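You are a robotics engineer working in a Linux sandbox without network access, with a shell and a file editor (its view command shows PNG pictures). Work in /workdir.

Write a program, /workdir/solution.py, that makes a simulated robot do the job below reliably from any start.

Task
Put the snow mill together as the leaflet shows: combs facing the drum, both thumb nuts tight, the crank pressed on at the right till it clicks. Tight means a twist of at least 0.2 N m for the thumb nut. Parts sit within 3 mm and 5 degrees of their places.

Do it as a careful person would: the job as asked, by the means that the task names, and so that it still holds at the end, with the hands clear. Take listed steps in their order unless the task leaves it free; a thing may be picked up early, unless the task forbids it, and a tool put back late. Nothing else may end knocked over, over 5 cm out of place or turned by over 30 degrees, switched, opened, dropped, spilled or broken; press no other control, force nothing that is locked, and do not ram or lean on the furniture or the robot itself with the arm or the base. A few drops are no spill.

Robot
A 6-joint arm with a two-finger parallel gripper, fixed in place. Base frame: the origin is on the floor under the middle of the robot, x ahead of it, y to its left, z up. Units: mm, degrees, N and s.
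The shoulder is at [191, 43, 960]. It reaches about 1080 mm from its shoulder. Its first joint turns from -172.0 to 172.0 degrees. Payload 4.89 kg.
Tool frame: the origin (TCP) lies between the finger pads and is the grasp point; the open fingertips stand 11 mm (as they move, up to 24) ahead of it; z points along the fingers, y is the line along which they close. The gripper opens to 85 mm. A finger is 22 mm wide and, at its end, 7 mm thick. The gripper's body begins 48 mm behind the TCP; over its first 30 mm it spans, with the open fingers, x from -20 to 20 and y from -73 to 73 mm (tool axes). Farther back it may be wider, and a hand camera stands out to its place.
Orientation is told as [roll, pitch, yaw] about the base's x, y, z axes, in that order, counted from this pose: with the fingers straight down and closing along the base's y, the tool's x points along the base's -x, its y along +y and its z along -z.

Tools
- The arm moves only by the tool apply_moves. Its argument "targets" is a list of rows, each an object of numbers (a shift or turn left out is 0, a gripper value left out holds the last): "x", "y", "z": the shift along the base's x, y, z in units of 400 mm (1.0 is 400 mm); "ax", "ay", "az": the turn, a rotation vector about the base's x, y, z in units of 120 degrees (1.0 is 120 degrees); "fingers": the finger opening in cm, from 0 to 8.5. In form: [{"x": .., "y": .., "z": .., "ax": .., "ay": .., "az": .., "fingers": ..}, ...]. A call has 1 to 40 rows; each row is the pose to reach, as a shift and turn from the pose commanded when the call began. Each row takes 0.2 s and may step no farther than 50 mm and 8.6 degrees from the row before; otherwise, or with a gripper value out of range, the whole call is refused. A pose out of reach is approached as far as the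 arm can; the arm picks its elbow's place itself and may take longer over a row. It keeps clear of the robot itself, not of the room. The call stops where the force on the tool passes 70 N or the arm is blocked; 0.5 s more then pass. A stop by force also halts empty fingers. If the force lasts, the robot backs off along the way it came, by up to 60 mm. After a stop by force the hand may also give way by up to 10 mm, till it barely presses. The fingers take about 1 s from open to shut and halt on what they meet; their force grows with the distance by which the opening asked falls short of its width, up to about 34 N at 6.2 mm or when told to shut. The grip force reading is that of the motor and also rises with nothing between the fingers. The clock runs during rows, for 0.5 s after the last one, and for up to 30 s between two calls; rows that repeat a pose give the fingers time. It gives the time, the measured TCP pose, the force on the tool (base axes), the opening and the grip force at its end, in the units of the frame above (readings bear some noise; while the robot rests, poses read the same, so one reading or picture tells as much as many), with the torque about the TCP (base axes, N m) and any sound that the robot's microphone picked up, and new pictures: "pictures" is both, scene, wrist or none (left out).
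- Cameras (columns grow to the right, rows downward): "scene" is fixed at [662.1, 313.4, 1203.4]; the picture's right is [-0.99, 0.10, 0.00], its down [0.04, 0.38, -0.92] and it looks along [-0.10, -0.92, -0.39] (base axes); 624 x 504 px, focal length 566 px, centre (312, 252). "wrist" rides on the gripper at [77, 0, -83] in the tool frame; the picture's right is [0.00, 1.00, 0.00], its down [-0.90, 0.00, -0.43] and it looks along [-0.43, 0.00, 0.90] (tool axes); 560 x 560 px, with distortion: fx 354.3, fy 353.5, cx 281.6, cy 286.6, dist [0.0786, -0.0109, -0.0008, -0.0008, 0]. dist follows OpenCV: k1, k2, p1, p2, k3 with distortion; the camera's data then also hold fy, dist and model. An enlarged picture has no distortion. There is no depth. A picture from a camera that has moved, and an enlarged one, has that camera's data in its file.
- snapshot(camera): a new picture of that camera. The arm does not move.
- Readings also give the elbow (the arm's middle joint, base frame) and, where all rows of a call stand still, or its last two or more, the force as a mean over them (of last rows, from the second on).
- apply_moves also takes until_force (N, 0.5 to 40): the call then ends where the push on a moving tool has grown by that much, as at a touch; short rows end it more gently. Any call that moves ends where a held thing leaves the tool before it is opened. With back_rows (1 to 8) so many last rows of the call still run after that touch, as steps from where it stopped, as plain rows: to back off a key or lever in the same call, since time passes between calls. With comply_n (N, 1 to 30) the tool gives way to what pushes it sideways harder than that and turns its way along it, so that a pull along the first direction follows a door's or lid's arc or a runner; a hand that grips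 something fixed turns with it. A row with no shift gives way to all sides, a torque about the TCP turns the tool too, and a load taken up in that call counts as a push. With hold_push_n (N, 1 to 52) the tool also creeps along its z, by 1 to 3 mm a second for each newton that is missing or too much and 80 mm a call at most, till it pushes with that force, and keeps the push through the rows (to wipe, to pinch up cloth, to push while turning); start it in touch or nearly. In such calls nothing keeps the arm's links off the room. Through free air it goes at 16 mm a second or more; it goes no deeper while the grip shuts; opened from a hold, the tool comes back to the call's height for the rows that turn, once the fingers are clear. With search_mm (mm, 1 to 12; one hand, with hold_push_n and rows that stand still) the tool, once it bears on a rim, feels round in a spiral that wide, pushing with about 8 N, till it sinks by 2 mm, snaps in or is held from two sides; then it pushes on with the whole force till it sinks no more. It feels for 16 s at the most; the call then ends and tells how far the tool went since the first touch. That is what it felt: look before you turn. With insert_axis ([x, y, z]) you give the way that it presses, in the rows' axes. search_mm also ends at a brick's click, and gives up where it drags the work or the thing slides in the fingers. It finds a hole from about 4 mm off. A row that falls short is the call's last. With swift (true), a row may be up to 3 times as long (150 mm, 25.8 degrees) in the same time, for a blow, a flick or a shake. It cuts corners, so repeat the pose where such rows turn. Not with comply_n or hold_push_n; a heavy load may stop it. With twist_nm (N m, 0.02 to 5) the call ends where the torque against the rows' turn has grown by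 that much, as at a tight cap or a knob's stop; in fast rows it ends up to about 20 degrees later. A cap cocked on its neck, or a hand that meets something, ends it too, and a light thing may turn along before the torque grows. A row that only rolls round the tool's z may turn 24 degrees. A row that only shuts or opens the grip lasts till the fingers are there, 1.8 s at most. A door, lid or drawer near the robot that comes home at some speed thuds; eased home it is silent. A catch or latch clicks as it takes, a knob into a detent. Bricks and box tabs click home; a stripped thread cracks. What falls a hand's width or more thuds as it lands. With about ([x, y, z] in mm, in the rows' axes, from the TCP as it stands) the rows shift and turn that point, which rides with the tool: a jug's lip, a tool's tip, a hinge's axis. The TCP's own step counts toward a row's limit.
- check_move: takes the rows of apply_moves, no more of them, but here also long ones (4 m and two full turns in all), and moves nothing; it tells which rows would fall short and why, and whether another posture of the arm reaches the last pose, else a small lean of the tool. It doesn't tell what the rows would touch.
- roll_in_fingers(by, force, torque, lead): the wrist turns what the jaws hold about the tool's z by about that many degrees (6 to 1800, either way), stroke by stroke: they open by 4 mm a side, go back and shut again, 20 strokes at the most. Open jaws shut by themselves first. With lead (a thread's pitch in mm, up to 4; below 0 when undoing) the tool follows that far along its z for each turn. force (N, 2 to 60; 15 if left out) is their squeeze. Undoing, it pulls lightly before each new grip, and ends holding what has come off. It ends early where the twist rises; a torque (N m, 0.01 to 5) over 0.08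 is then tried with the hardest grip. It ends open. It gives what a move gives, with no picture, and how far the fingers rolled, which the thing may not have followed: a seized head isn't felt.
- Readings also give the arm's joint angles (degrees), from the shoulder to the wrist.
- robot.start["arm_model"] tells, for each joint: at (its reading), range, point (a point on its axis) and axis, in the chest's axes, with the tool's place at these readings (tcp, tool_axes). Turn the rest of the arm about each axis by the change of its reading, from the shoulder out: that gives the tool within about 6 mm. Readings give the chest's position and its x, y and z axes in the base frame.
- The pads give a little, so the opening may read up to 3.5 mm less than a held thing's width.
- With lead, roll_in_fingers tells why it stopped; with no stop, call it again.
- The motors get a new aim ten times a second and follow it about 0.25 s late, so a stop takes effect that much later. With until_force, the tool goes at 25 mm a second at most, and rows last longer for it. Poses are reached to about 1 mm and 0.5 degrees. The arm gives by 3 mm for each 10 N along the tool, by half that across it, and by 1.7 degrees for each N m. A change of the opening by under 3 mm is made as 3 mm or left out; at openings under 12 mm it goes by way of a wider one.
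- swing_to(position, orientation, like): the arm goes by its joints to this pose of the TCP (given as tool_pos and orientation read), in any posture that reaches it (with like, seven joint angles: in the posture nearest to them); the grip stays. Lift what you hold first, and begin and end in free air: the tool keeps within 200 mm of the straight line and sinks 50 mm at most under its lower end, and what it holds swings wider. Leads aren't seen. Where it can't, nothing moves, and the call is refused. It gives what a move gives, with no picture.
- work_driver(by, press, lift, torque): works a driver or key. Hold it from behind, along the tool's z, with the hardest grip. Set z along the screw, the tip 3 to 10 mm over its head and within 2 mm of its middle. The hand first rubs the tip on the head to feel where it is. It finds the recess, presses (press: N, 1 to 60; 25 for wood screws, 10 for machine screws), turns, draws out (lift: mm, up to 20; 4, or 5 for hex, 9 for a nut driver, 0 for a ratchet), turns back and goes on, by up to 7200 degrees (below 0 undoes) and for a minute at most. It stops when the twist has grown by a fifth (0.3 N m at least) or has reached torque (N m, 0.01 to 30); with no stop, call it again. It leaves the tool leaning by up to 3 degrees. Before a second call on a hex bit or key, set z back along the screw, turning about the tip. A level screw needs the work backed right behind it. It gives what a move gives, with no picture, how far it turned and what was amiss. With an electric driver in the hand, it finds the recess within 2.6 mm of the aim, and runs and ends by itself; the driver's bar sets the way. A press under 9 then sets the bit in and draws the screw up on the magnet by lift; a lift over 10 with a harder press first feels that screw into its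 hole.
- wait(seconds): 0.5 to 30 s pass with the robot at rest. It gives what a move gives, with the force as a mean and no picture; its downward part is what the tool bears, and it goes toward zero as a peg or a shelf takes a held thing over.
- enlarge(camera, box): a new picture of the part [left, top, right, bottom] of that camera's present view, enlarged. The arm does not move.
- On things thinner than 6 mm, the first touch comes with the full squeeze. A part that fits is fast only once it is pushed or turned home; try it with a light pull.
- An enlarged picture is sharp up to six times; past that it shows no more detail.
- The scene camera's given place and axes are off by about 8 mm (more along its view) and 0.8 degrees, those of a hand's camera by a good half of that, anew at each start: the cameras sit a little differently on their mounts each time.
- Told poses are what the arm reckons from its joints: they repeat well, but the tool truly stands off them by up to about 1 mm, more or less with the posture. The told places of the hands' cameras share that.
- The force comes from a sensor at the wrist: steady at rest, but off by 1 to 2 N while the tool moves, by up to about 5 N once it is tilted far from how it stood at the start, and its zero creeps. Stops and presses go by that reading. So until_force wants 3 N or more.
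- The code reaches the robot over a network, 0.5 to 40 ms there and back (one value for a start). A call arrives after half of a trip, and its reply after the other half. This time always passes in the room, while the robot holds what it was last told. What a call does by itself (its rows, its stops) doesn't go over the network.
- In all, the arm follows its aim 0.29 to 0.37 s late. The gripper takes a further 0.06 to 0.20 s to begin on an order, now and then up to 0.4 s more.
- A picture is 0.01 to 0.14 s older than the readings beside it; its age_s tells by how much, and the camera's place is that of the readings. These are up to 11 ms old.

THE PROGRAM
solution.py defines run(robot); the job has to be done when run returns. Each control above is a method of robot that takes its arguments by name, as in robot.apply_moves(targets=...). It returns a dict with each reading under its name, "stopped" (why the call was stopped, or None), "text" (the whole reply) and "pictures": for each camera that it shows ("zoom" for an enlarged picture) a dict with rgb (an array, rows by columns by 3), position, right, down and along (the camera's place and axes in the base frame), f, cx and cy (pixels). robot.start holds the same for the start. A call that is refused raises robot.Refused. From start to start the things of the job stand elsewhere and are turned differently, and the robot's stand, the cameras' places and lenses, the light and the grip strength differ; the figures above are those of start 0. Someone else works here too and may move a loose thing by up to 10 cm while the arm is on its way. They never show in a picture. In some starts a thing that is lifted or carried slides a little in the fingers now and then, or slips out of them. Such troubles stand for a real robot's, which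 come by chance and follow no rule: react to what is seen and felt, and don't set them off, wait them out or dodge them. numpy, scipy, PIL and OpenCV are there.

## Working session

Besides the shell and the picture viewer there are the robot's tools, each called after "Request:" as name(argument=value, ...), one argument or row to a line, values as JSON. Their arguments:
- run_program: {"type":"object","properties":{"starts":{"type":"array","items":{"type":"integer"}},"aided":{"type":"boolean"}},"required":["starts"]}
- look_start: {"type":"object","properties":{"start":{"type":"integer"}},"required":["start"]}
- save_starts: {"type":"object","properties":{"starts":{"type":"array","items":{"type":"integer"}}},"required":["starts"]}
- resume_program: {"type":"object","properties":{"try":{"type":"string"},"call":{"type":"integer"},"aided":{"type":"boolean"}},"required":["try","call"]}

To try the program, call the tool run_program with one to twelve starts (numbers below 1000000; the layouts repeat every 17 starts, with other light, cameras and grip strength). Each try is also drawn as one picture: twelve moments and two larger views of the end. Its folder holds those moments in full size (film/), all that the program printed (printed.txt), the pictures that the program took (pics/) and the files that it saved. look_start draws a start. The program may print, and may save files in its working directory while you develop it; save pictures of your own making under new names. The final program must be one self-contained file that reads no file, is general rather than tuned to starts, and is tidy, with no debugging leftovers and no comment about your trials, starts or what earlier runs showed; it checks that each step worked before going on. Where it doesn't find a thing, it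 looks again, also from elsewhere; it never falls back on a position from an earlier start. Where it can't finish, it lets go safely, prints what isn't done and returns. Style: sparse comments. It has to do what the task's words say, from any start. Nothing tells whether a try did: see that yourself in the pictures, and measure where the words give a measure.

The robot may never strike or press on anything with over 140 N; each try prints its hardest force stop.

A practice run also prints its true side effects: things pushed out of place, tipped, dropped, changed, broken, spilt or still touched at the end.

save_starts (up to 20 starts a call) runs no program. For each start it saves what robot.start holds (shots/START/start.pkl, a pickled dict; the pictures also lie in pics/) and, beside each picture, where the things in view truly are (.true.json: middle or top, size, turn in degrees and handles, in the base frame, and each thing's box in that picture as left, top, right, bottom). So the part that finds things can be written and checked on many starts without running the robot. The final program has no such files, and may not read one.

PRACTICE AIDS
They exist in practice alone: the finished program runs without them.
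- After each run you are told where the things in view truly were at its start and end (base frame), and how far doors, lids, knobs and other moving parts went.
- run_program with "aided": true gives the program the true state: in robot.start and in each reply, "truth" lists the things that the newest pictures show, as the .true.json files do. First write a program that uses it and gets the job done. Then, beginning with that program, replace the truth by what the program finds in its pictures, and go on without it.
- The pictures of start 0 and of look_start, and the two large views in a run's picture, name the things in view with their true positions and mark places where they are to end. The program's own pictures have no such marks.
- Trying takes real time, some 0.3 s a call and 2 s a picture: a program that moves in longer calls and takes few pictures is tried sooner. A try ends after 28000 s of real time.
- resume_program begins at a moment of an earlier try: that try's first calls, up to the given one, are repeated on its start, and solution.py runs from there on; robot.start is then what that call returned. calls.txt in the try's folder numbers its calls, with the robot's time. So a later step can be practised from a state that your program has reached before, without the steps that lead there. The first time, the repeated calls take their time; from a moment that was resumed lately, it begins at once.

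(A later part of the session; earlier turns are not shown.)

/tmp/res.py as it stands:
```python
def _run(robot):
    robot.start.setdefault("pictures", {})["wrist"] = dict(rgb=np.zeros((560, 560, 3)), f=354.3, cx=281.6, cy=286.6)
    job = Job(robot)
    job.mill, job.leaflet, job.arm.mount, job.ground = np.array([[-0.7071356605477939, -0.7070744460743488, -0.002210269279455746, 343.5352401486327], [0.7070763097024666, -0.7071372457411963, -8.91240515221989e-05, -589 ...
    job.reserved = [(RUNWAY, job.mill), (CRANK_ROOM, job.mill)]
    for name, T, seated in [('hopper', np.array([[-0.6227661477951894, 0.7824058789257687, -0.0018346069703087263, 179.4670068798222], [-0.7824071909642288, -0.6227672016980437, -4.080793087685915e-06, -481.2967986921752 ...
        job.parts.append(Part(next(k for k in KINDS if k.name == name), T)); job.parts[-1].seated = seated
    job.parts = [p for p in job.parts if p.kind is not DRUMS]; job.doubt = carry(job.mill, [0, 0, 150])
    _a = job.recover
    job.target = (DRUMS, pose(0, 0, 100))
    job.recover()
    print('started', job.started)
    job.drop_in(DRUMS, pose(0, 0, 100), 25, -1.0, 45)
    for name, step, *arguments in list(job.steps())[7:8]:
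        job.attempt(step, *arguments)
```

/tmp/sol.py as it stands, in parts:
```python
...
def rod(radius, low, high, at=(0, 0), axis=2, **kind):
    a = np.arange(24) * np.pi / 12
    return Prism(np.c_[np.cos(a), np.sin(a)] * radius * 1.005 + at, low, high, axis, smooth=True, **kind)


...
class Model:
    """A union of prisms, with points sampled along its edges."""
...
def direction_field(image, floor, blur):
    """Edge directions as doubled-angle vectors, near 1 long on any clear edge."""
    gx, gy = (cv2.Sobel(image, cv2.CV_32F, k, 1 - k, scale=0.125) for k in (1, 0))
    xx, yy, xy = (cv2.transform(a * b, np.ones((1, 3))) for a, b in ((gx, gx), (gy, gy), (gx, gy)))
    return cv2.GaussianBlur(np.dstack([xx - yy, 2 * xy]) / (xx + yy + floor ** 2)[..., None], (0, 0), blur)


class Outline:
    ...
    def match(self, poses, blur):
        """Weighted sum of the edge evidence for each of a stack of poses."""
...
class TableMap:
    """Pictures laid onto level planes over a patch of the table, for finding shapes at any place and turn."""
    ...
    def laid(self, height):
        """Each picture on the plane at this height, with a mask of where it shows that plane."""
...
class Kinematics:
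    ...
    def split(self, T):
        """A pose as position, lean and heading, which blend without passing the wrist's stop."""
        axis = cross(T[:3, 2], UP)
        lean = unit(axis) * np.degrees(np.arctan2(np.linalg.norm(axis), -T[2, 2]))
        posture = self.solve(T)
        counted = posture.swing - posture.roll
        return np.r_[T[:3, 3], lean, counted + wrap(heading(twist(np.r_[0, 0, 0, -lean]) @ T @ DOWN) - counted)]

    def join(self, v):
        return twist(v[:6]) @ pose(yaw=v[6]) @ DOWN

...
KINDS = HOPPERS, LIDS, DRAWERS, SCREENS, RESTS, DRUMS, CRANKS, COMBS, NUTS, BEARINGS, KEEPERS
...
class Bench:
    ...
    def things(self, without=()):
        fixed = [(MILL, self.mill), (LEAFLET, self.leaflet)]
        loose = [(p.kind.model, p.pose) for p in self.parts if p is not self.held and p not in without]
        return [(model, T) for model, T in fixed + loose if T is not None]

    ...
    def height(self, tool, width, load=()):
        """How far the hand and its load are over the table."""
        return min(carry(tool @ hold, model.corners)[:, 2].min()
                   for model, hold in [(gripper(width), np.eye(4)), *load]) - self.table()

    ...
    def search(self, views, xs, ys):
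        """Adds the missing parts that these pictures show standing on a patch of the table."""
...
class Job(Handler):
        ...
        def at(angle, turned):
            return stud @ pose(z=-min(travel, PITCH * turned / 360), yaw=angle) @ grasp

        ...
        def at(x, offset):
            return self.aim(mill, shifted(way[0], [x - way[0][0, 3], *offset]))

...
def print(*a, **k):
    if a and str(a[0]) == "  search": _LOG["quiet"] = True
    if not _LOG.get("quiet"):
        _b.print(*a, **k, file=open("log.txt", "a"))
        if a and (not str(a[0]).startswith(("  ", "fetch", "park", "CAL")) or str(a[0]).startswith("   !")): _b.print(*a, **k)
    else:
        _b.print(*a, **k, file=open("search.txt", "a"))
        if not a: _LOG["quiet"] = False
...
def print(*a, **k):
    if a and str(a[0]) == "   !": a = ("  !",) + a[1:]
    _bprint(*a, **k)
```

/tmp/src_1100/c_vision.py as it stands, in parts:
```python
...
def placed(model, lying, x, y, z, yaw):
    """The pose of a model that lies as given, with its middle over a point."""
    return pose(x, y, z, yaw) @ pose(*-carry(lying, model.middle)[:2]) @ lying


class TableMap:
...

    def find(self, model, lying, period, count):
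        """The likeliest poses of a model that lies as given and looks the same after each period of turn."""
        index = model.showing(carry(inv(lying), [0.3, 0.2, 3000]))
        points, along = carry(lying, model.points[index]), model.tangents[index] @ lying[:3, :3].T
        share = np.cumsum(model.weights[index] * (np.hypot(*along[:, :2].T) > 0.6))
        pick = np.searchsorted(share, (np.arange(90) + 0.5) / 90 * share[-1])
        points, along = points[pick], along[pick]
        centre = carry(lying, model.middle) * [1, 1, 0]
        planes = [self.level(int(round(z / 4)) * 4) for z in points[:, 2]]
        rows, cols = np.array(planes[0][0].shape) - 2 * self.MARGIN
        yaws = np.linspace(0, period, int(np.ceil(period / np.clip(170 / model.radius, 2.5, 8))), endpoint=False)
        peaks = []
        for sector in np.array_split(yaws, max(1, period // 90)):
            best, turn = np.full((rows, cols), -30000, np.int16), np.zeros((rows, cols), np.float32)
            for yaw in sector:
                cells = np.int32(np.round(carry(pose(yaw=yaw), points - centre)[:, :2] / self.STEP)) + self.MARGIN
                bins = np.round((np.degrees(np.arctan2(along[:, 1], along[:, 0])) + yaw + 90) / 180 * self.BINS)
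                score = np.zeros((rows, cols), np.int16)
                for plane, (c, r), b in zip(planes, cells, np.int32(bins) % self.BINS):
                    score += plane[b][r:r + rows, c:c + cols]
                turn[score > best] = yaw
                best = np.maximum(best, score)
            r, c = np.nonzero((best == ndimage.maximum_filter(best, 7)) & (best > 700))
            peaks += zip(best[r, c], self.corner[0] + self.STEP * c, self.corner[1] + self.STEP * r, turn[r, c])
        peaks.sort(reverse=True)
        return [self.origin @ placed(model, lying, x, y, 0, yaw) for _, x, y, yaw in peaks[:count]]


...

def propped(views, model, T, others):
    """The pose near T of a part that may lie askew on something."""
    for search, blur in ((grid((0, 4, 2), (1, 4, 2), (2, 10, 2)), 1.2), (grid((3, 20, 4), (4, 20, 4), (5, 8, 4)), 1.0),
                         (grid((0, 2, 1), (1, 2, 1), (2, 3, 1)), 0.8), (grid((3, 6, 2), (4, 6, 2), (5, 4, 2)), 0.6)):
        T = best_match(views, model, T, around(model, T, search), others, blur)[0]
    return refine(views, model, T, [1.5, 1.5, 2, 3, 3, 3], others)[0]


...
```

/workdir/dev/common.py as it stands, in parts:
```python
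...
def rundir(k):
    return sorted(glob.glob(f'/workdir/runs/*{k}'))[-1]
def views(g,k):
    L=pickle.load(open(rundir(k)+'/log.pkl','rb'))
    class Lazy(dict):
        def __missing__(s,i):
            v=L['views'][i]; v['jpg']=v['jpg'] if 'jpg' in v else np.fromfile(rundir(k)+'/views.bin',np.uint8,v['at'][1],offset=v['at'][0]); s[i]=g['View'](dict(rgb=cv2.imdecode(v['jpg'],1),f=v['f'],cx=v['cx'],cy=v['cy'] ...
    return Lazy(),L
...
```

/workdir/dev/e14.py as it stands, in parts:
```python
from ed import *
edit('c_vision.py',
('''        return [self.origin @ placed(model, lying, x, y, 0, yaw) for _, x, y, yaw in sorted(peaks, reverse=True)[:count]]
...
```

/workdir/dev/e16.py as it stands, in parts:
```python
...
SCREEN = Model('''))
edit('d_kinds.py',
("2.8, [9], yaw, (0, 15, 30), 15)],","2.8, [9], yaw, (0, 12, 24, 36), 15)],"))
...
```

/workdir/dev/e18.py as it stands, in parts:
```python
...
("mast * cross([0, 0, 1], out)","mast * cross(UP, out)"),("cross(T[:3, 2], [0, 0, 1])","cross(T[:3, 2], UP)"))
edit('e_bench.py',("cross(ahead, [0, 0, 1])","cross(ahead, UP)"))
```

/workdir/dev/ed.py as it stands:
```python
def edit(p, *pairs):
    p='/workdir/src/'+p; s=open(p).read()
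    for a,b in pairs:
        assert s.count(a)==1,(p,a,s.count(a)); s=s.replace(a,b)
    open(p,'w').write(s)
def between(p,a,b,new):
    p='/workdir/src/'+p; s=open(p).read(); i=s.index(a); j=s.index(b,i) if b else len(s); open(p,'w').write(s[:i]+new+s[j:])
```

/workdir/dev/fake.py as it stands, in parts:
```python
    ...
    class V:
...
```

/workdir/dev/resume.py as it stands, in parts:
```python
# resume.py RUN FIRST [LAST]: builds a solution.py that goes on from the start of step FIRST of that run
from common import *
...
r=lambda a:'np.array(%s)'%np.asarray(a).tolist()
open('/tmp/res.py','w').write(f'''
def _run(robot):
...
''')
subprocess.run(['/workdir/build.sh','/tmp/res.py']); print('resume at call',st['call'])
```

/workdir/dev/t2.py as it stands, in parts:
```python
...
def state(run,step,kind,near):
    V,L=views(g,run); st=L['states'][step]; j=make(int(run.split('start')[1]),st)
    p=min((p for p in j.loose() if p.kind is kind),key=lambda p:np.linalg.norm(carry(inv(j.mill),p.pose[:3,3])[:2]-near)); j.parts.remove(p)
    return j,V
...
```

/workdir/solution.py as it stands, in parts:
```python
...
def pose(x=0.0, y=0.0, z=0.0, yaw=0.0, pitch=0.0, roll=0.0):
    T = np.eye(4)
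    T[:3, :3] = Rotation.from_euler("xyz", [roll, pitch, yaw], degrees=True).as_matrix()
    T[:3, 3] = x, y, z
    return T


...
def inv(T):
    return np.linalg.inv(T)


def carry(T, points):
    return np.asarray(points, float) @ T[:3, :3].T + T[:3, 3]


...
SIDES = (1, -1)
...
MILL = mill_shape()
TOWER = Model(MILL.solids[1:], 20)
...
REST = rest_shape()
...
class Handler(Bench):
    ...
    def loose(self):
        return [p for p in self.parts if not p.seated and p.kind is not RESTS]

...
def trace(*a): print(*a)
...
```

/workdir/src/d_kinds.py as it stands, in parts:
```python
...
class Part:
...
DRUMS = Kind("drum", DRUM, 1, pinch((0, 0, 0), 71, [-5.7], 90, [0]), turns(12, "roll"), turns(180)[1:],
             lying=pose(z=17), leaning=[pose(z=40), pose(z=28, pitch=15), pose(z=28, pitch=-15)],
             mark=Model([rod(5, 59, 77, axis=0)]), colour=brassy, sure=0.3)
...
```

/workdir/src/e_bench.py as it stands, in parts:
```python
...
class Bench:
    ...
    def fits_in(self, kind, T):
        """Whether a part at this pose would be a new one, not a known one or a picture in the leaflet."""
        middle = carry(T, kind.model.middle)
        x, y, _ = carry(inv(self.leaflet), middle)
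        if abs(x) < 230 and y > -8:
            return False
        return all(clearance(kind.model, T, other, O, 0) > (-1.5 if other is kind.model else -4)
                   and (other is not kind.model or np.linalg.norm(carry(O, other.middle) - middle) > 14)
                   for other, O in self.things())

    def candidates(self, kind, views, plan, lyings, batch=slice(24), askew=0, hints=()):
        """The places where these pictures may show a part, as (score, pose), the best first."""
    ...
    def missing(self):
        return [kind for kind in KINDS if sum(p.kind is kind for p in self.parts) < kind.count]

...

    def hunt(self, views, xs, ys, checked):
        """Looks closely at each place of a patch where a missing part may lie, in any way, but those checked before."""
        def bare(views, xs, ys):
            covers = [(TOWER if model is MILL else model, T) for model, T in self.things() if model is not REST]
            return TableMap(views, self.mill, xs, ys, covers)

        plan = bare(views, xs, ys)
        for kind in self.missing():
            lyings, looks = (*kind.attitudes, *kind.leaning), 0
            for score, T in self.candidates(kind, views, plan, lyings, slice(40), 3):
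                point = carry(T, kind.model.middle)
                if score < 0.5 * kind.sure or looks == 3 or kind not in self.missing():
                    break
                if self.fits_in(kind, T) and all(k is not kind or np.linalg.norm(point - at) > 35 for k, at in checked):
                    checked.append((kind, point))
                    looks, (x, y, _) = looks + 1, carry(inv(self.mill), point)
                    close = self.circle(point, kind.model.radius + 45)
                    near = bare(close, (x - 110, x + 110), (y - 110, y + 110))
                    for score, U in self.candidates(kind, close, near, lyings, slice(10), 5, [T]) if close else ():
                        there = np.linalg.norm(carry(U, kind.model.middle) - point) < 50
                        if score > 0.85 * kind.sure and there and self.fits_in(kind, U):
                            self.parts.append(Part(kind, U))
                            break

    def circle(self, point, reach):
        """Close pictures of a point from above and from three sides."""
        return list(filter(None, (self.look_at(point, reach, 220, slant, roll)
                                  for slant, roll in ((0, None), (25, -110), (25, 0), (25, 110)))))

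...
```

View /workdir/v/t.png

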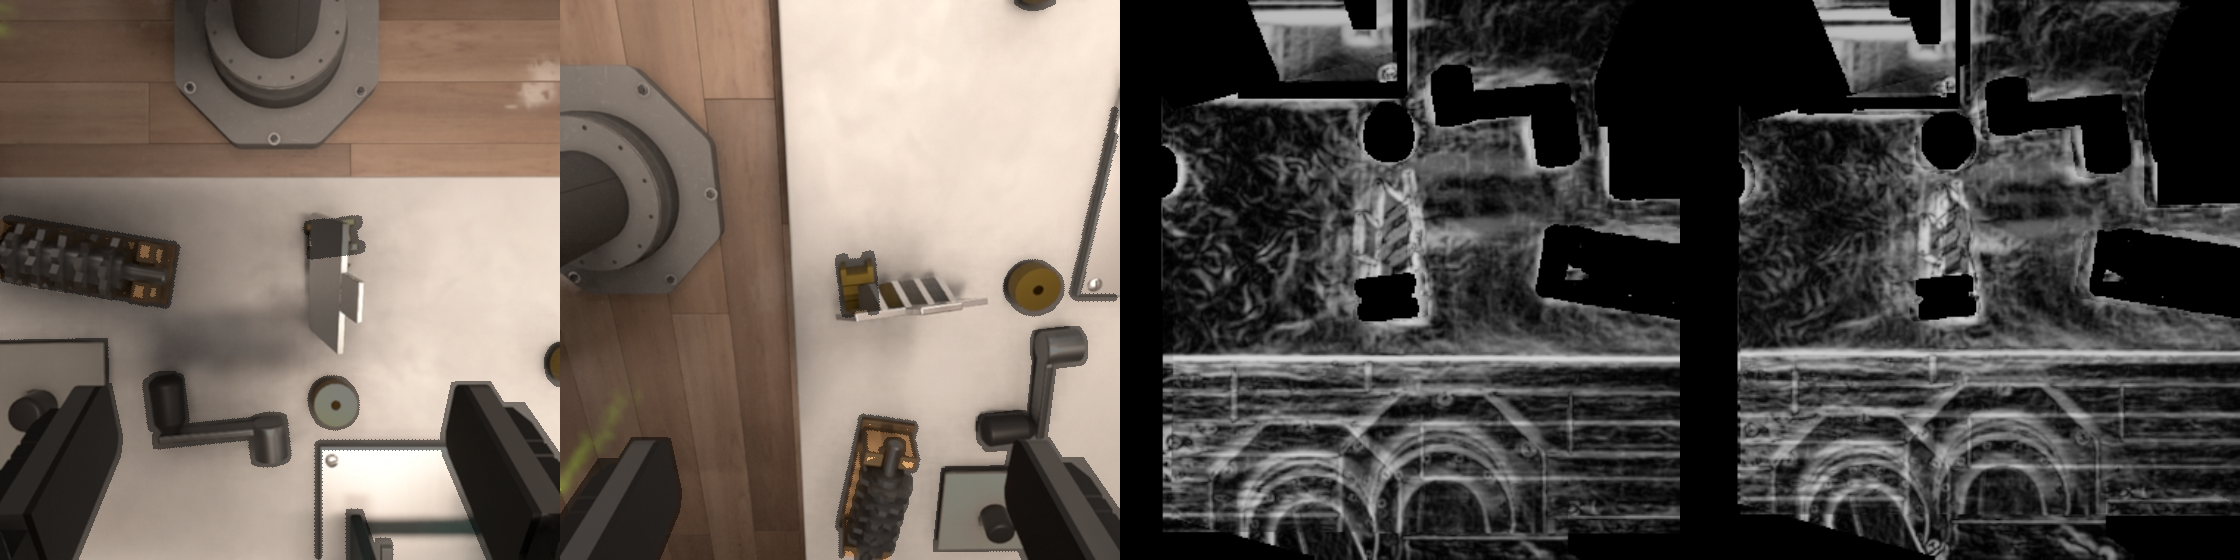

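```bash
cd /workdir && python - <<'E'
import glob,re,collections
D=collections.defaultdict(list)
for f in sorted(glob.glob('runs/02[6-9]*/search.txt')+glob.glob('runs/03*/search.txt')):
    L=open(f).read().split('\n')
    for a,b in zip(L,L[1:]):
        m=re.match(r'  search ([a-z ]+) 4 \[\[ *(\S+)',a)
        if m: D[m[1]].append(float(m[2].strip(']')))
for k,v in D.items(): print(k,sorted(v))
E
ls runs | wc -l; du -sh runs; df -h /workdir | tail -1
```

```text
hopper [0.61, 0.64, 0.72, 0.75, 0.75, 0.78, 0.78, 0.78, 0.81]
crank [0.45, 0.55, 0.6, 0.61]
bearing [0.46, 0.58, 0.61, 0.62, 0.63, 0.65, 0.65, 0.66, 0.68]
drum rest [0.07, 0.21, 0.33, 0.38, 0.6, 0.6, 0.7, 0.74, 0.74]
drum [0.07, 0.1, 0.14, 0.15, 0.2, 0.4, 0.4, 0.41, 0.44, 0.45, 0.48, 0.49, 0.5, 0.51, 0.54]
keeper [0.49, 0.52, 0.53, 0.54, 0.55, 0.55, 0.56, 0.57, 0.57, 0.57, 0.57, 0.57, 0.58, 0.58, 0.58, 0.58, 0.6, 0.61, 0.65]
thumb nut [0.18, 0.27, 0.28, 0.28, 0.29, 0.29, 0.29, 0.29, 0.33, 0.52, 0.63, 0.64, 0.77, 0.78, 0.78, 0.79, 0.8, 0.81, 0.82, 0.83, 0.83, 0.85, 0.87, 0.87, 0.9]
comb [0.48, 0.56, 0.58, 0.6, 0.61, 0.62, 0.62, 0.63, 0.64, 0.64, 0.65, 0.67, 0.68, 0.69, 0.71]
drawer [0.77, 0.8, 0.83, 0.84]
screen [0.73, 0.75, 0.8, 0.82, 0.82, 0.82, 0.84, 0.85]
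lid [0.91]
134
11G	runs
/dev/vda        252G   12G   70G  15% /
```

```bash
cd /workdir/dev && cat > t3.py <<'E'
from t2 import *
def clumps(self):
    total, count = 0.0, 0.35
    for view, image, seen in self.laid(12):
        total = total + np.linalg.norm(direction_field(image, FLOOR, 0.8), axis=2) * seen
        count = count + seen
    density = cv2.GaussianBlur(total / count, (0, 0), 12)
    r, c = np.nonzero((density == ndimage.maximum_filter(density, 41)) & (density > 0.01))
    return sorted(zip(density[r, c], self.corner[0] + c, self.corner[1] + r), reverse=True)
import re
for run in sorted(glob.glob('/workdir/runs/036_*')):
    run=run.split('/')[-1]; V,L=views(g,run); step=0
    lines=open(rundir(run)+'/log.txt').read().split('\n')
    for n,l in enumerate(lines):
        if l.startswith('  == step'): step=int(l.split()[2]); parked=False
        if l.startswith('park'): parked=True
        m=re.match(r'  DROP (.*) row.*at \[(.*)\] height.*view (\d+)',l)
        if m and (step or run.endswith('210')) and m[1] not in ('screen','hopper'):
            kind=next(k for k in KINDS if k.name==m[1]); at=np.array(m[2].split(),float)[:2]; v=int(m[3])
            if run.endswith('204') and step==11 or run.endswith('208') and step==11 or run.endswith('218') and step==11: continue
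            tr=[np.array(re.search(r'\[(.*?)\]',x)[1].split(),float)[:2] for x in lines[n:n+40] if x.startswith('  TRUE')][:2]
            tr=min(tr,key=lambda t:np.linalg.norm(t-at))
            j,_=state(run,step,kind,at if step else (20,-170)); vs=[V[v],V[v+1]]
            out=[]
            for FLOOR in (8,16):
                plan=TableMap(vs,j.mill,(at[0]-190,at[0]+190),(at[1]-190,at[1]+190),j.things())
                C=[c for c in clumps(plan) if cv2.pointPolygonTest(j.ground,(float(c[1]),float(c[2])),True)>-25]
                out.append(' '.join('%.2f/%d'%(c[0],np.linalg.norm(c[1:]-tr)) for c in C[:3]))
            print(run[-3:],m[1],parked,out)
E
./py t3.py
```

```text
204 comb True ['0.38/5 0.07/113 0.04/194', '0.29/5 0.02/114 0.01/195']
204 drum False ['0.38/31 0.29/72 0.08/117', '0.28/31 0.22/73 0.03/110']
204 keeper False ['0.30/12 0.12/67 0.06/88', '0.18/11 0.02/87 0.02/184']
206 comb False ['0.33/10 0.06/106 0.04/92', '0.21/12 0.02/112 0.01/147']
206 drum False ['0.37/41 0.08/120 0.05/153', '0.27/43 0.04/121 0.02/155']
206 keeper False ['0.22/10 0.13/198 0.06/73', '0.13/10 0.04/197 0.02/74']
206 thumb nut True ['0.37/1 0.06/86 0.04/137', '0.27/2 0.02/85 0.01/137']
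208 comb False ['0.29/21 0.08/96 0.08/103', '0.17/23 0.04/104 0.04/98']
208 drum False ['0.36/38 0.05/178 0.04/118', '0.27/39 0.01/178 0.01/134']
208 keeper False ['0.21/10 0.06/117 0.05/208', '0.12/10 0.02/117 0.02/194']
210 comb True ['0.31/21 0.11/112 0.08/150', '0.22/20 0.04/114 0.04/140']
210 drum False ['0.46/25 0.20/191 0.13/158', '0.37/25 0.14/191 0.04/158']
210 keeper False ['0.16/202 0.11/106 0.10/158', '0.07/201 0.04/105 0.02/167']
210 keeper True ['0.14/222 0.13/193 0.09/99', '0.05/194 0.05/222 0.03/146']
210 thumb nut False ['0.37/3 0.28/124 0.20/153', '0.25/2 0.09/150 0.03/74']
212 comb False ['0.38/18 0.06/145 0.06/138', '0.26/14 0.02/147 0.02/123']
212 drum False ['0.35/28 0.34/17 0.05/148', '0.25/27 0.25/15 0.02/150']
212 keeper False ['0.21/8 0.06/122 0.06/215', '0.13/8 0.02/105 0.02/181']
212 thumb nut False ['0.32/5 0.05/62 0.04/186', '0.22/4 0.01/63 0.01/187']
214 comb False ['0.38/17 0.04/136 0.04/194', '0.25/17 0.02/136 0.01/193']
214 drum False ['0.33/38 0.05/175 0.04/89', '0.23/41 0.07/36 0.02/179']
214 keeper False ['0.25/4 0.06/94 0.05/136', '0.14/1 0.02/94 0.02/137']
214 thumb nut True ['0.31/2 0.06/80 0.06/96', '0.21/1 0.02/96 0.02/81']
216 comb False ['0.33/22 0.09/129 0.08/116', '0.20/21 0.05/131 0.03/130']
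216 drum False ['0.41/21 0.05/136 0.05/118', '0.30/29 0.02/139 0.02/119']
216 keeper False ['0.17/16 0.10/138', '0.11/15 0.07/139']
216 thumb nut False ['0.30/10 0.12/131 0.11/151', '0.19/9 0.05/131 0.04/150']
218 comb True ['0.36/8 0.06/90 0.06/153', '0.27/5 0.02/154 0.02/91']
218 drum False ['0.39/33 0.07/130 0.03/118', '0.29/33 0.04/132']
218 keeper False ['0.05/132', '0.01/132']
```

```bash
cd /workdir/dev && cat > t1.py <<'E'
from ed import *
edit('c_vision.py',
('''    def find(self, model, lying, period, count):
''','''    def clumps(self):
        """Where sharp edges crowd together, the densest place first."""
        total, count = 0.0, 0.35
        for _, image, seen in self.laid(12):
            total, count = total + np.linalg.norm(direction_field(image, 16, 0.8), axis=2) * seen, count + seen
        density = cv2.GaussianBlur(total / count, (0, 0), 12)
        peaks = np.argwhere((density == ndimage.maximum_filter(density, 41)) & (density > 0.1))
        return [self.corner + self.STEP / 2 * p[::-1] for p in sorted(peaks, key=lambda p: -density[tuple(p)])]

    def find(self, model, lying, period, count):
'''))
edit('e_bench.py',
('''        """Whether a part at this pose would be a new one, not a known one or a picture in the leaflet."""
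''','''        """Whether a part at this pose would be a new one, not a known thing or a picture in the leaflet."""
'''),
('''        if abs(x) < 230 and y > -8:
''','''        if abs(x) < 230 and y > -8 or np.abs(carry(inv(self.mill), middle)[:2]).max() < 48:
'''))
between('e_bench.py','    def hunt(self','    def circle(self','''    def seek(self, kind, views, xs, ys, count, askew, hints=()):
        """Where on a patch these pictures may show a missing part, lying in any way, as (score, pose)."""
        covers = [(TOWER if model is MILL else model, T) for model, T in self.things() if model is not REST]
        plan, lyings = TableMap(views, self.mill, xs, ys, covers), (*kind.attitudes, *kind.leaning)
        return [(score, T) for score, T in self.candidates(kind, views, plan, lyings, slice(count), askew, hints)
                if score > 0.5 * kind.sure and self.fits_in(kind, T)]

    def leads(self, kind, views, xs, ys):
        """Rough poses for a missing part, first where the pictures show something that is not accounted for."""
        clumps = [self.mill @ placed(kind.model, kind.lying, x, y, 0, 0)
                  for x, y in TableMap(views, self.mill, xs, ys, self.things()).clumps()
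                  if self.ground is not None and cv2.pointPolygonTest(self.ground, (x, y), True) > -25][:2]
        poses = [T for _, T in self.seek(kind, views, xs, ys, 40, 3)] + clumps
        trace("  clumps", [carry(inv(self.mill), T[:3, 3]).round() for T in clumps])
        return sorted(poses, key=lambda T: all(apart(kind.model, T, U) > 35 for U in clumps))

    def hunt(self, views, xs, ys, checked):
        """Looks closely at the places of a patch where a missing part may lie, but for those checked before."""
        for kind in self.missing():
            model, best, surest, limit = kind.model, None, 0.85 * kind.sure, len(checked) + 4
            for T in self.leads(kind, views, xs, ys):
                if surest > 1.25 * kind.sure or len(checked) == limit:
                    break
                if all(other is not kind or apart(model, T, U) > 35 for other, U in checked):
                    checked.append((kind, T))
                    close = self.circle(carry(T, model.middle), model.radius + 45)
                    x, y, _ = carry(inv(self.mill) @ T, model.middle)
                    for score, U in self.seek(kind, close, (x - 110, x + 110), (y - 110, y + 110), 10, 5, [T]):
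                        if score > surest and apart(model, T, U) < 60:
                            best, surest = U, score
            if best is not None:
                self.parts.append(Part(kind, best))

''')
edit('c_vision.py',('''def propped(views''','''def apart(model, A, B):
    """How far apart a model's middle is at two poses."""
    return np.linalg.norm(carry(A, model.middle) - carry(B, model.middle))


def propped(views'''))
edit('e_bench.py',('''                   and (other is not kind.model or np.linalg.norm(carry(O, other.middle) - middle) > 14)
''','''                   and (other is not kind.model or apart(other, T, O) > 14)
'''))
edit('d_kinds.py',('leaning=[pose(z=40), pose(z=28, pitch=15), pose(z=28, pitch=-15)],','leaning=[pose(z=40)] + [pose(z=z, pitch=s * a) for z, a in ((28, 15), (48, 30)) for s in SIDES],'))
E
./py t1.py; cat > redrop.py <<'E'
# redrop.py RUN N [STEPS]: builds a solution.py that goes on after the N-th deliberate drop of that run
from common import *
import subprocess,re
run=rundir(sys.argv[1]); step=0; drops=[]
for l in open(run+'/log.txt'):
    if l.startswith('  == step'): step=int(l.split()[2])
    m=re.match(r'  DROP (.*) row.*at \[(.*)\] height.*call (\d+)',l)
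    if m: drops.append((step,m[1],[float(x) for x in m[2].split()],int(m[3])))
step,name,at,call=drops[int(sys.argv[2])]
subprocess.run(['./py','resume.py',sys.argv[1],str(step),str(step+int(sys.argv[3]) if len(sys.argv)>3 else step)],stdout=subprocess.DEVNULL)
s=open('/tmp/res.py').read()
s=s.replace("    for name, step, *arguments in",f'''    job.doubt = carry(job.mill, {at})
    job.parts.remove(min((p for p in job.loose() if p.kind.name == {name!r}), key=lambda p: np.linalg.norm(p.pose[:3, 3] - job.doubt)))
    for name, step, *arguments in''')
open('/tmp/res.py','w').write(s); subprocess.run(['/workdir/build.sh','/tmp/res.py']); print(name,at,'resume at call',call)
E
./py redrop.py 036_start210 0; awk 'length>120' ../src/*.py | grep -v 'trace('
```

```text
2089 solution.py
comb [74.0, -221.0, 72.0] resume at call 93
             lying=pose(z=17), leaning=[pose(z=40)] + [pose(z=z, pitch=s * a) for z, a in ((28, 15), (48, 30)) for s in SIDES],
```

```bash
cd /workdir/dev && cat > t1.py <<'E'
from ed import *
edit('e_bench.py',
('''        covers = [(TOWER if model is MILL else model, T) for model, T in self.things() if model is not REST]
        plan, lyings =''','''        if not views:
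            return []
        covers = [(TOWER if model is MILL else model, T) for model, T in self.things() if model is not REST]
        plan, lyings ='''))
edit('c_vision.py',('''        total, count = 0.0, 0.35
        for _, image''','''        total, count = np.zeros(self.size[::-1]), 0.35
        for _, image'''))
edit('d_kinds.py',('''             lying=pose(z=17), leaning=[pose(z=40)] + [pose(z=z, pitch=s * a) for z, a in ((28, 15), (48, 30)) for s in SIDES],
''','''             lying=pose(z=17), leaning=[pose(z=z, pitch=a) for z, a in ((40, 0), (28, 15), (28, -15), (48, 30), (48, -30))],
'''))
edit('d_kinds.py',('''             lying=pose(z=17), leaning=[pose(z=z, pitch=a) for z, a in ((40, 0), (28, 15), (28, -15), (48, 30), (48, -30))],
             mark=Model([rod(5, 59, 77, axis=0)]), colour=brassy, sure=0.3)
''','''             leaning=[pose(z=z, pitch=a) for z, a in ((40, 0), (28, 15), (28, -15), (48, 30), (48, -30))],
             lying=pose(z=17), mark=Model([rod(5, 59, 77, axis=0)]), colour=brassy, sure=0.3)
'''))
E
./py t1.py; ./py redrop.py 036_start210 0
```

```text
2091 solution.py
comb [74.0, -221.0, 72.0] resume at call 93
```

Request:
resume_program(
  try="036_start210",
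  call=93,
)

```text
start 210: the program ran to its end; ended at 1019 s after 397 calls; force stops 0; side effects: none; picture: runs/037_start210/film.png
truly, at the start (base frame, mm): snow screen middle [689.0, -215.0, 751.0], turned 110.0 degrees; snow drawer middle [846.0, -313.0, 766.0], turned 24.0 degrees; brass bearing middle [380.0, -316.0, 748.0], turned -39.0 degrees; bearing keeper middle [510.0, -537.0, 750.0], turned -17.0 degrees; steel comb middle [539.0, -163.0, 770.0], turned 145.0 degrees; brass bearing middle [668.0, -573.0, 748.0], turned 174.0 degrees; bearing keeper middle [779.0, -417.0, 750.0], turned -51.0 degrees; steel comb middle [475.0, -312.0, 770.0], turned -53.0 degrees; toothed drum middle [269.0, -449.0, 773.0], turned 126.0 degrees; mill hopper middle [450.0, -673.0, 765.0], turned 26.0 degrees; hopper lid middle [323.0, -529.0, 756.0], turned -134.0 degrees; thumb nut middle [550.0, -264.0, 749.0], turned -41.0 degrees; thumb nut middle [456.0, -392.0, 749.0], turned 49.0 degrees; mill crank middle [409.0, -452.0, 751.0], turned -129.0 degrees; drum rest middle [276.0, -443.0, 757.0], turned -144.0 degrees
truly, at the end (base frame, mm): snow screen middle [689.0, -215.0, 751.0], turned 110.0 degrees; snow drawer middle [846.0, -313.0, 766.0], turned 24.0 degrees; brass bearing middle [379.0, -318.0, 748.0], turned -38.0 degrees; bearing keeper middle [510.0, -537.0, 750.0], turned -17.0 degrees; steel comb middle [539.0, -163.0, 770.0], turned 145.0 degrees; brass bearing middle [668.0, -573.0, 748.0], turned 174.0 degrees; bearing keeper middle [779.0, -417.0, 750.0], turned -51.0 degrees; steel comb middle [404.0, -335.0, 777.0], turned -45.0 degrees; toothed drum middle [269.0, -449.0, 773.0], turned 126.0 degrees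; mill hopper middle [450.0, -673.0, 765.0], turned 26.0 degrees; hopper lid middle [323.0, -529.0, 756.0], turned -134.0 degrees; thumb nut middle [550.0, -264.0, 749.0], turned -41.0 degrees; thumb nut middle [456.0, -392.0, 749.0], turned 49.0 degrees; mill crank middle [409.0, -452.0, 751.0], turned -129.0 degrees; turntable platter middle [891.0, -85.0, 756.0], turned 45.0 degrees; leaflet middle [805.0, -650.0, 873.0], turned -135.0 degrees
   ! the comb is no longer there (call 131, view 31)
   ! the comb is no longer there (call 256, view 60)
   ! no way to bring the drawer to the mill (call 316, view 74)
   ! no way to bring the drawer to the mill (call 325, view 76)
   ! no way to bring the drawer to the mill (call 334, view 78)
   ! no way to bring the drawer to the mill (call 343, view 80)
   ! no way to bring the drawer to the mill (call 352, view 82)
   ! no way to bring the drawer to the mill (call 361, view 84)
   ! no way to bring the drawer to the mill (call 370, view 86)
   ! no way to bring the drawer to the mill (call 379, view 88)
   ! no way to bring the drawer to the mill (call 388, view 90)
   ! no way to bring the drawer to the mill (call 397, view 92)
FAILED Stuck(Failed('no way to bring the drawer to the mill')) [('_run', 2091), ('_nattempt', 2078), ('attempt', 1971)]
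cpu 1570
```

```bash
cd /workdir; ls; wc -l src/*.py; ls runs | tail -30; cat build.sh
```

```text
build.sh
dev
pics
runs
shots
solution.py
src
start0
v
   179 src/a_geom.py
   117 src/b_models.py
   338 src/c_vision.py
   187 src/d_arm.py
   103 src/d_kinds.py
   398 src/e_bench.py
   342 src/f_hands.py
   339 src/g_job.py
  2003 total
031_start79
031_start83
032_start83
033_start85
033_start86
033_start87
033_start88
033_start89
033_start90
033_start91
033_start92
033_start93
034_start100
034_start101
034_start94
034_start95
034_start96
034_start97
034_start98
034_start99
035_start101
036_start204
036_start206
036_start208
036_start210
036_start212
036_start214
036_start216
036_start218
037_start210
#!/bin/bash
cd /workdir
if [ "$1" = final ]; then cat src/[a-z]_*.py | grep -v '^ *trace(' > /tmp/sol.py; else cat src/[a-z]_*.py dev/hooks.py $1 > /tmp/sol.py; fi
python -m py_compile /tmp/sol.py && cp /tmp/sol.py solution.py && wc -l solution.py
```

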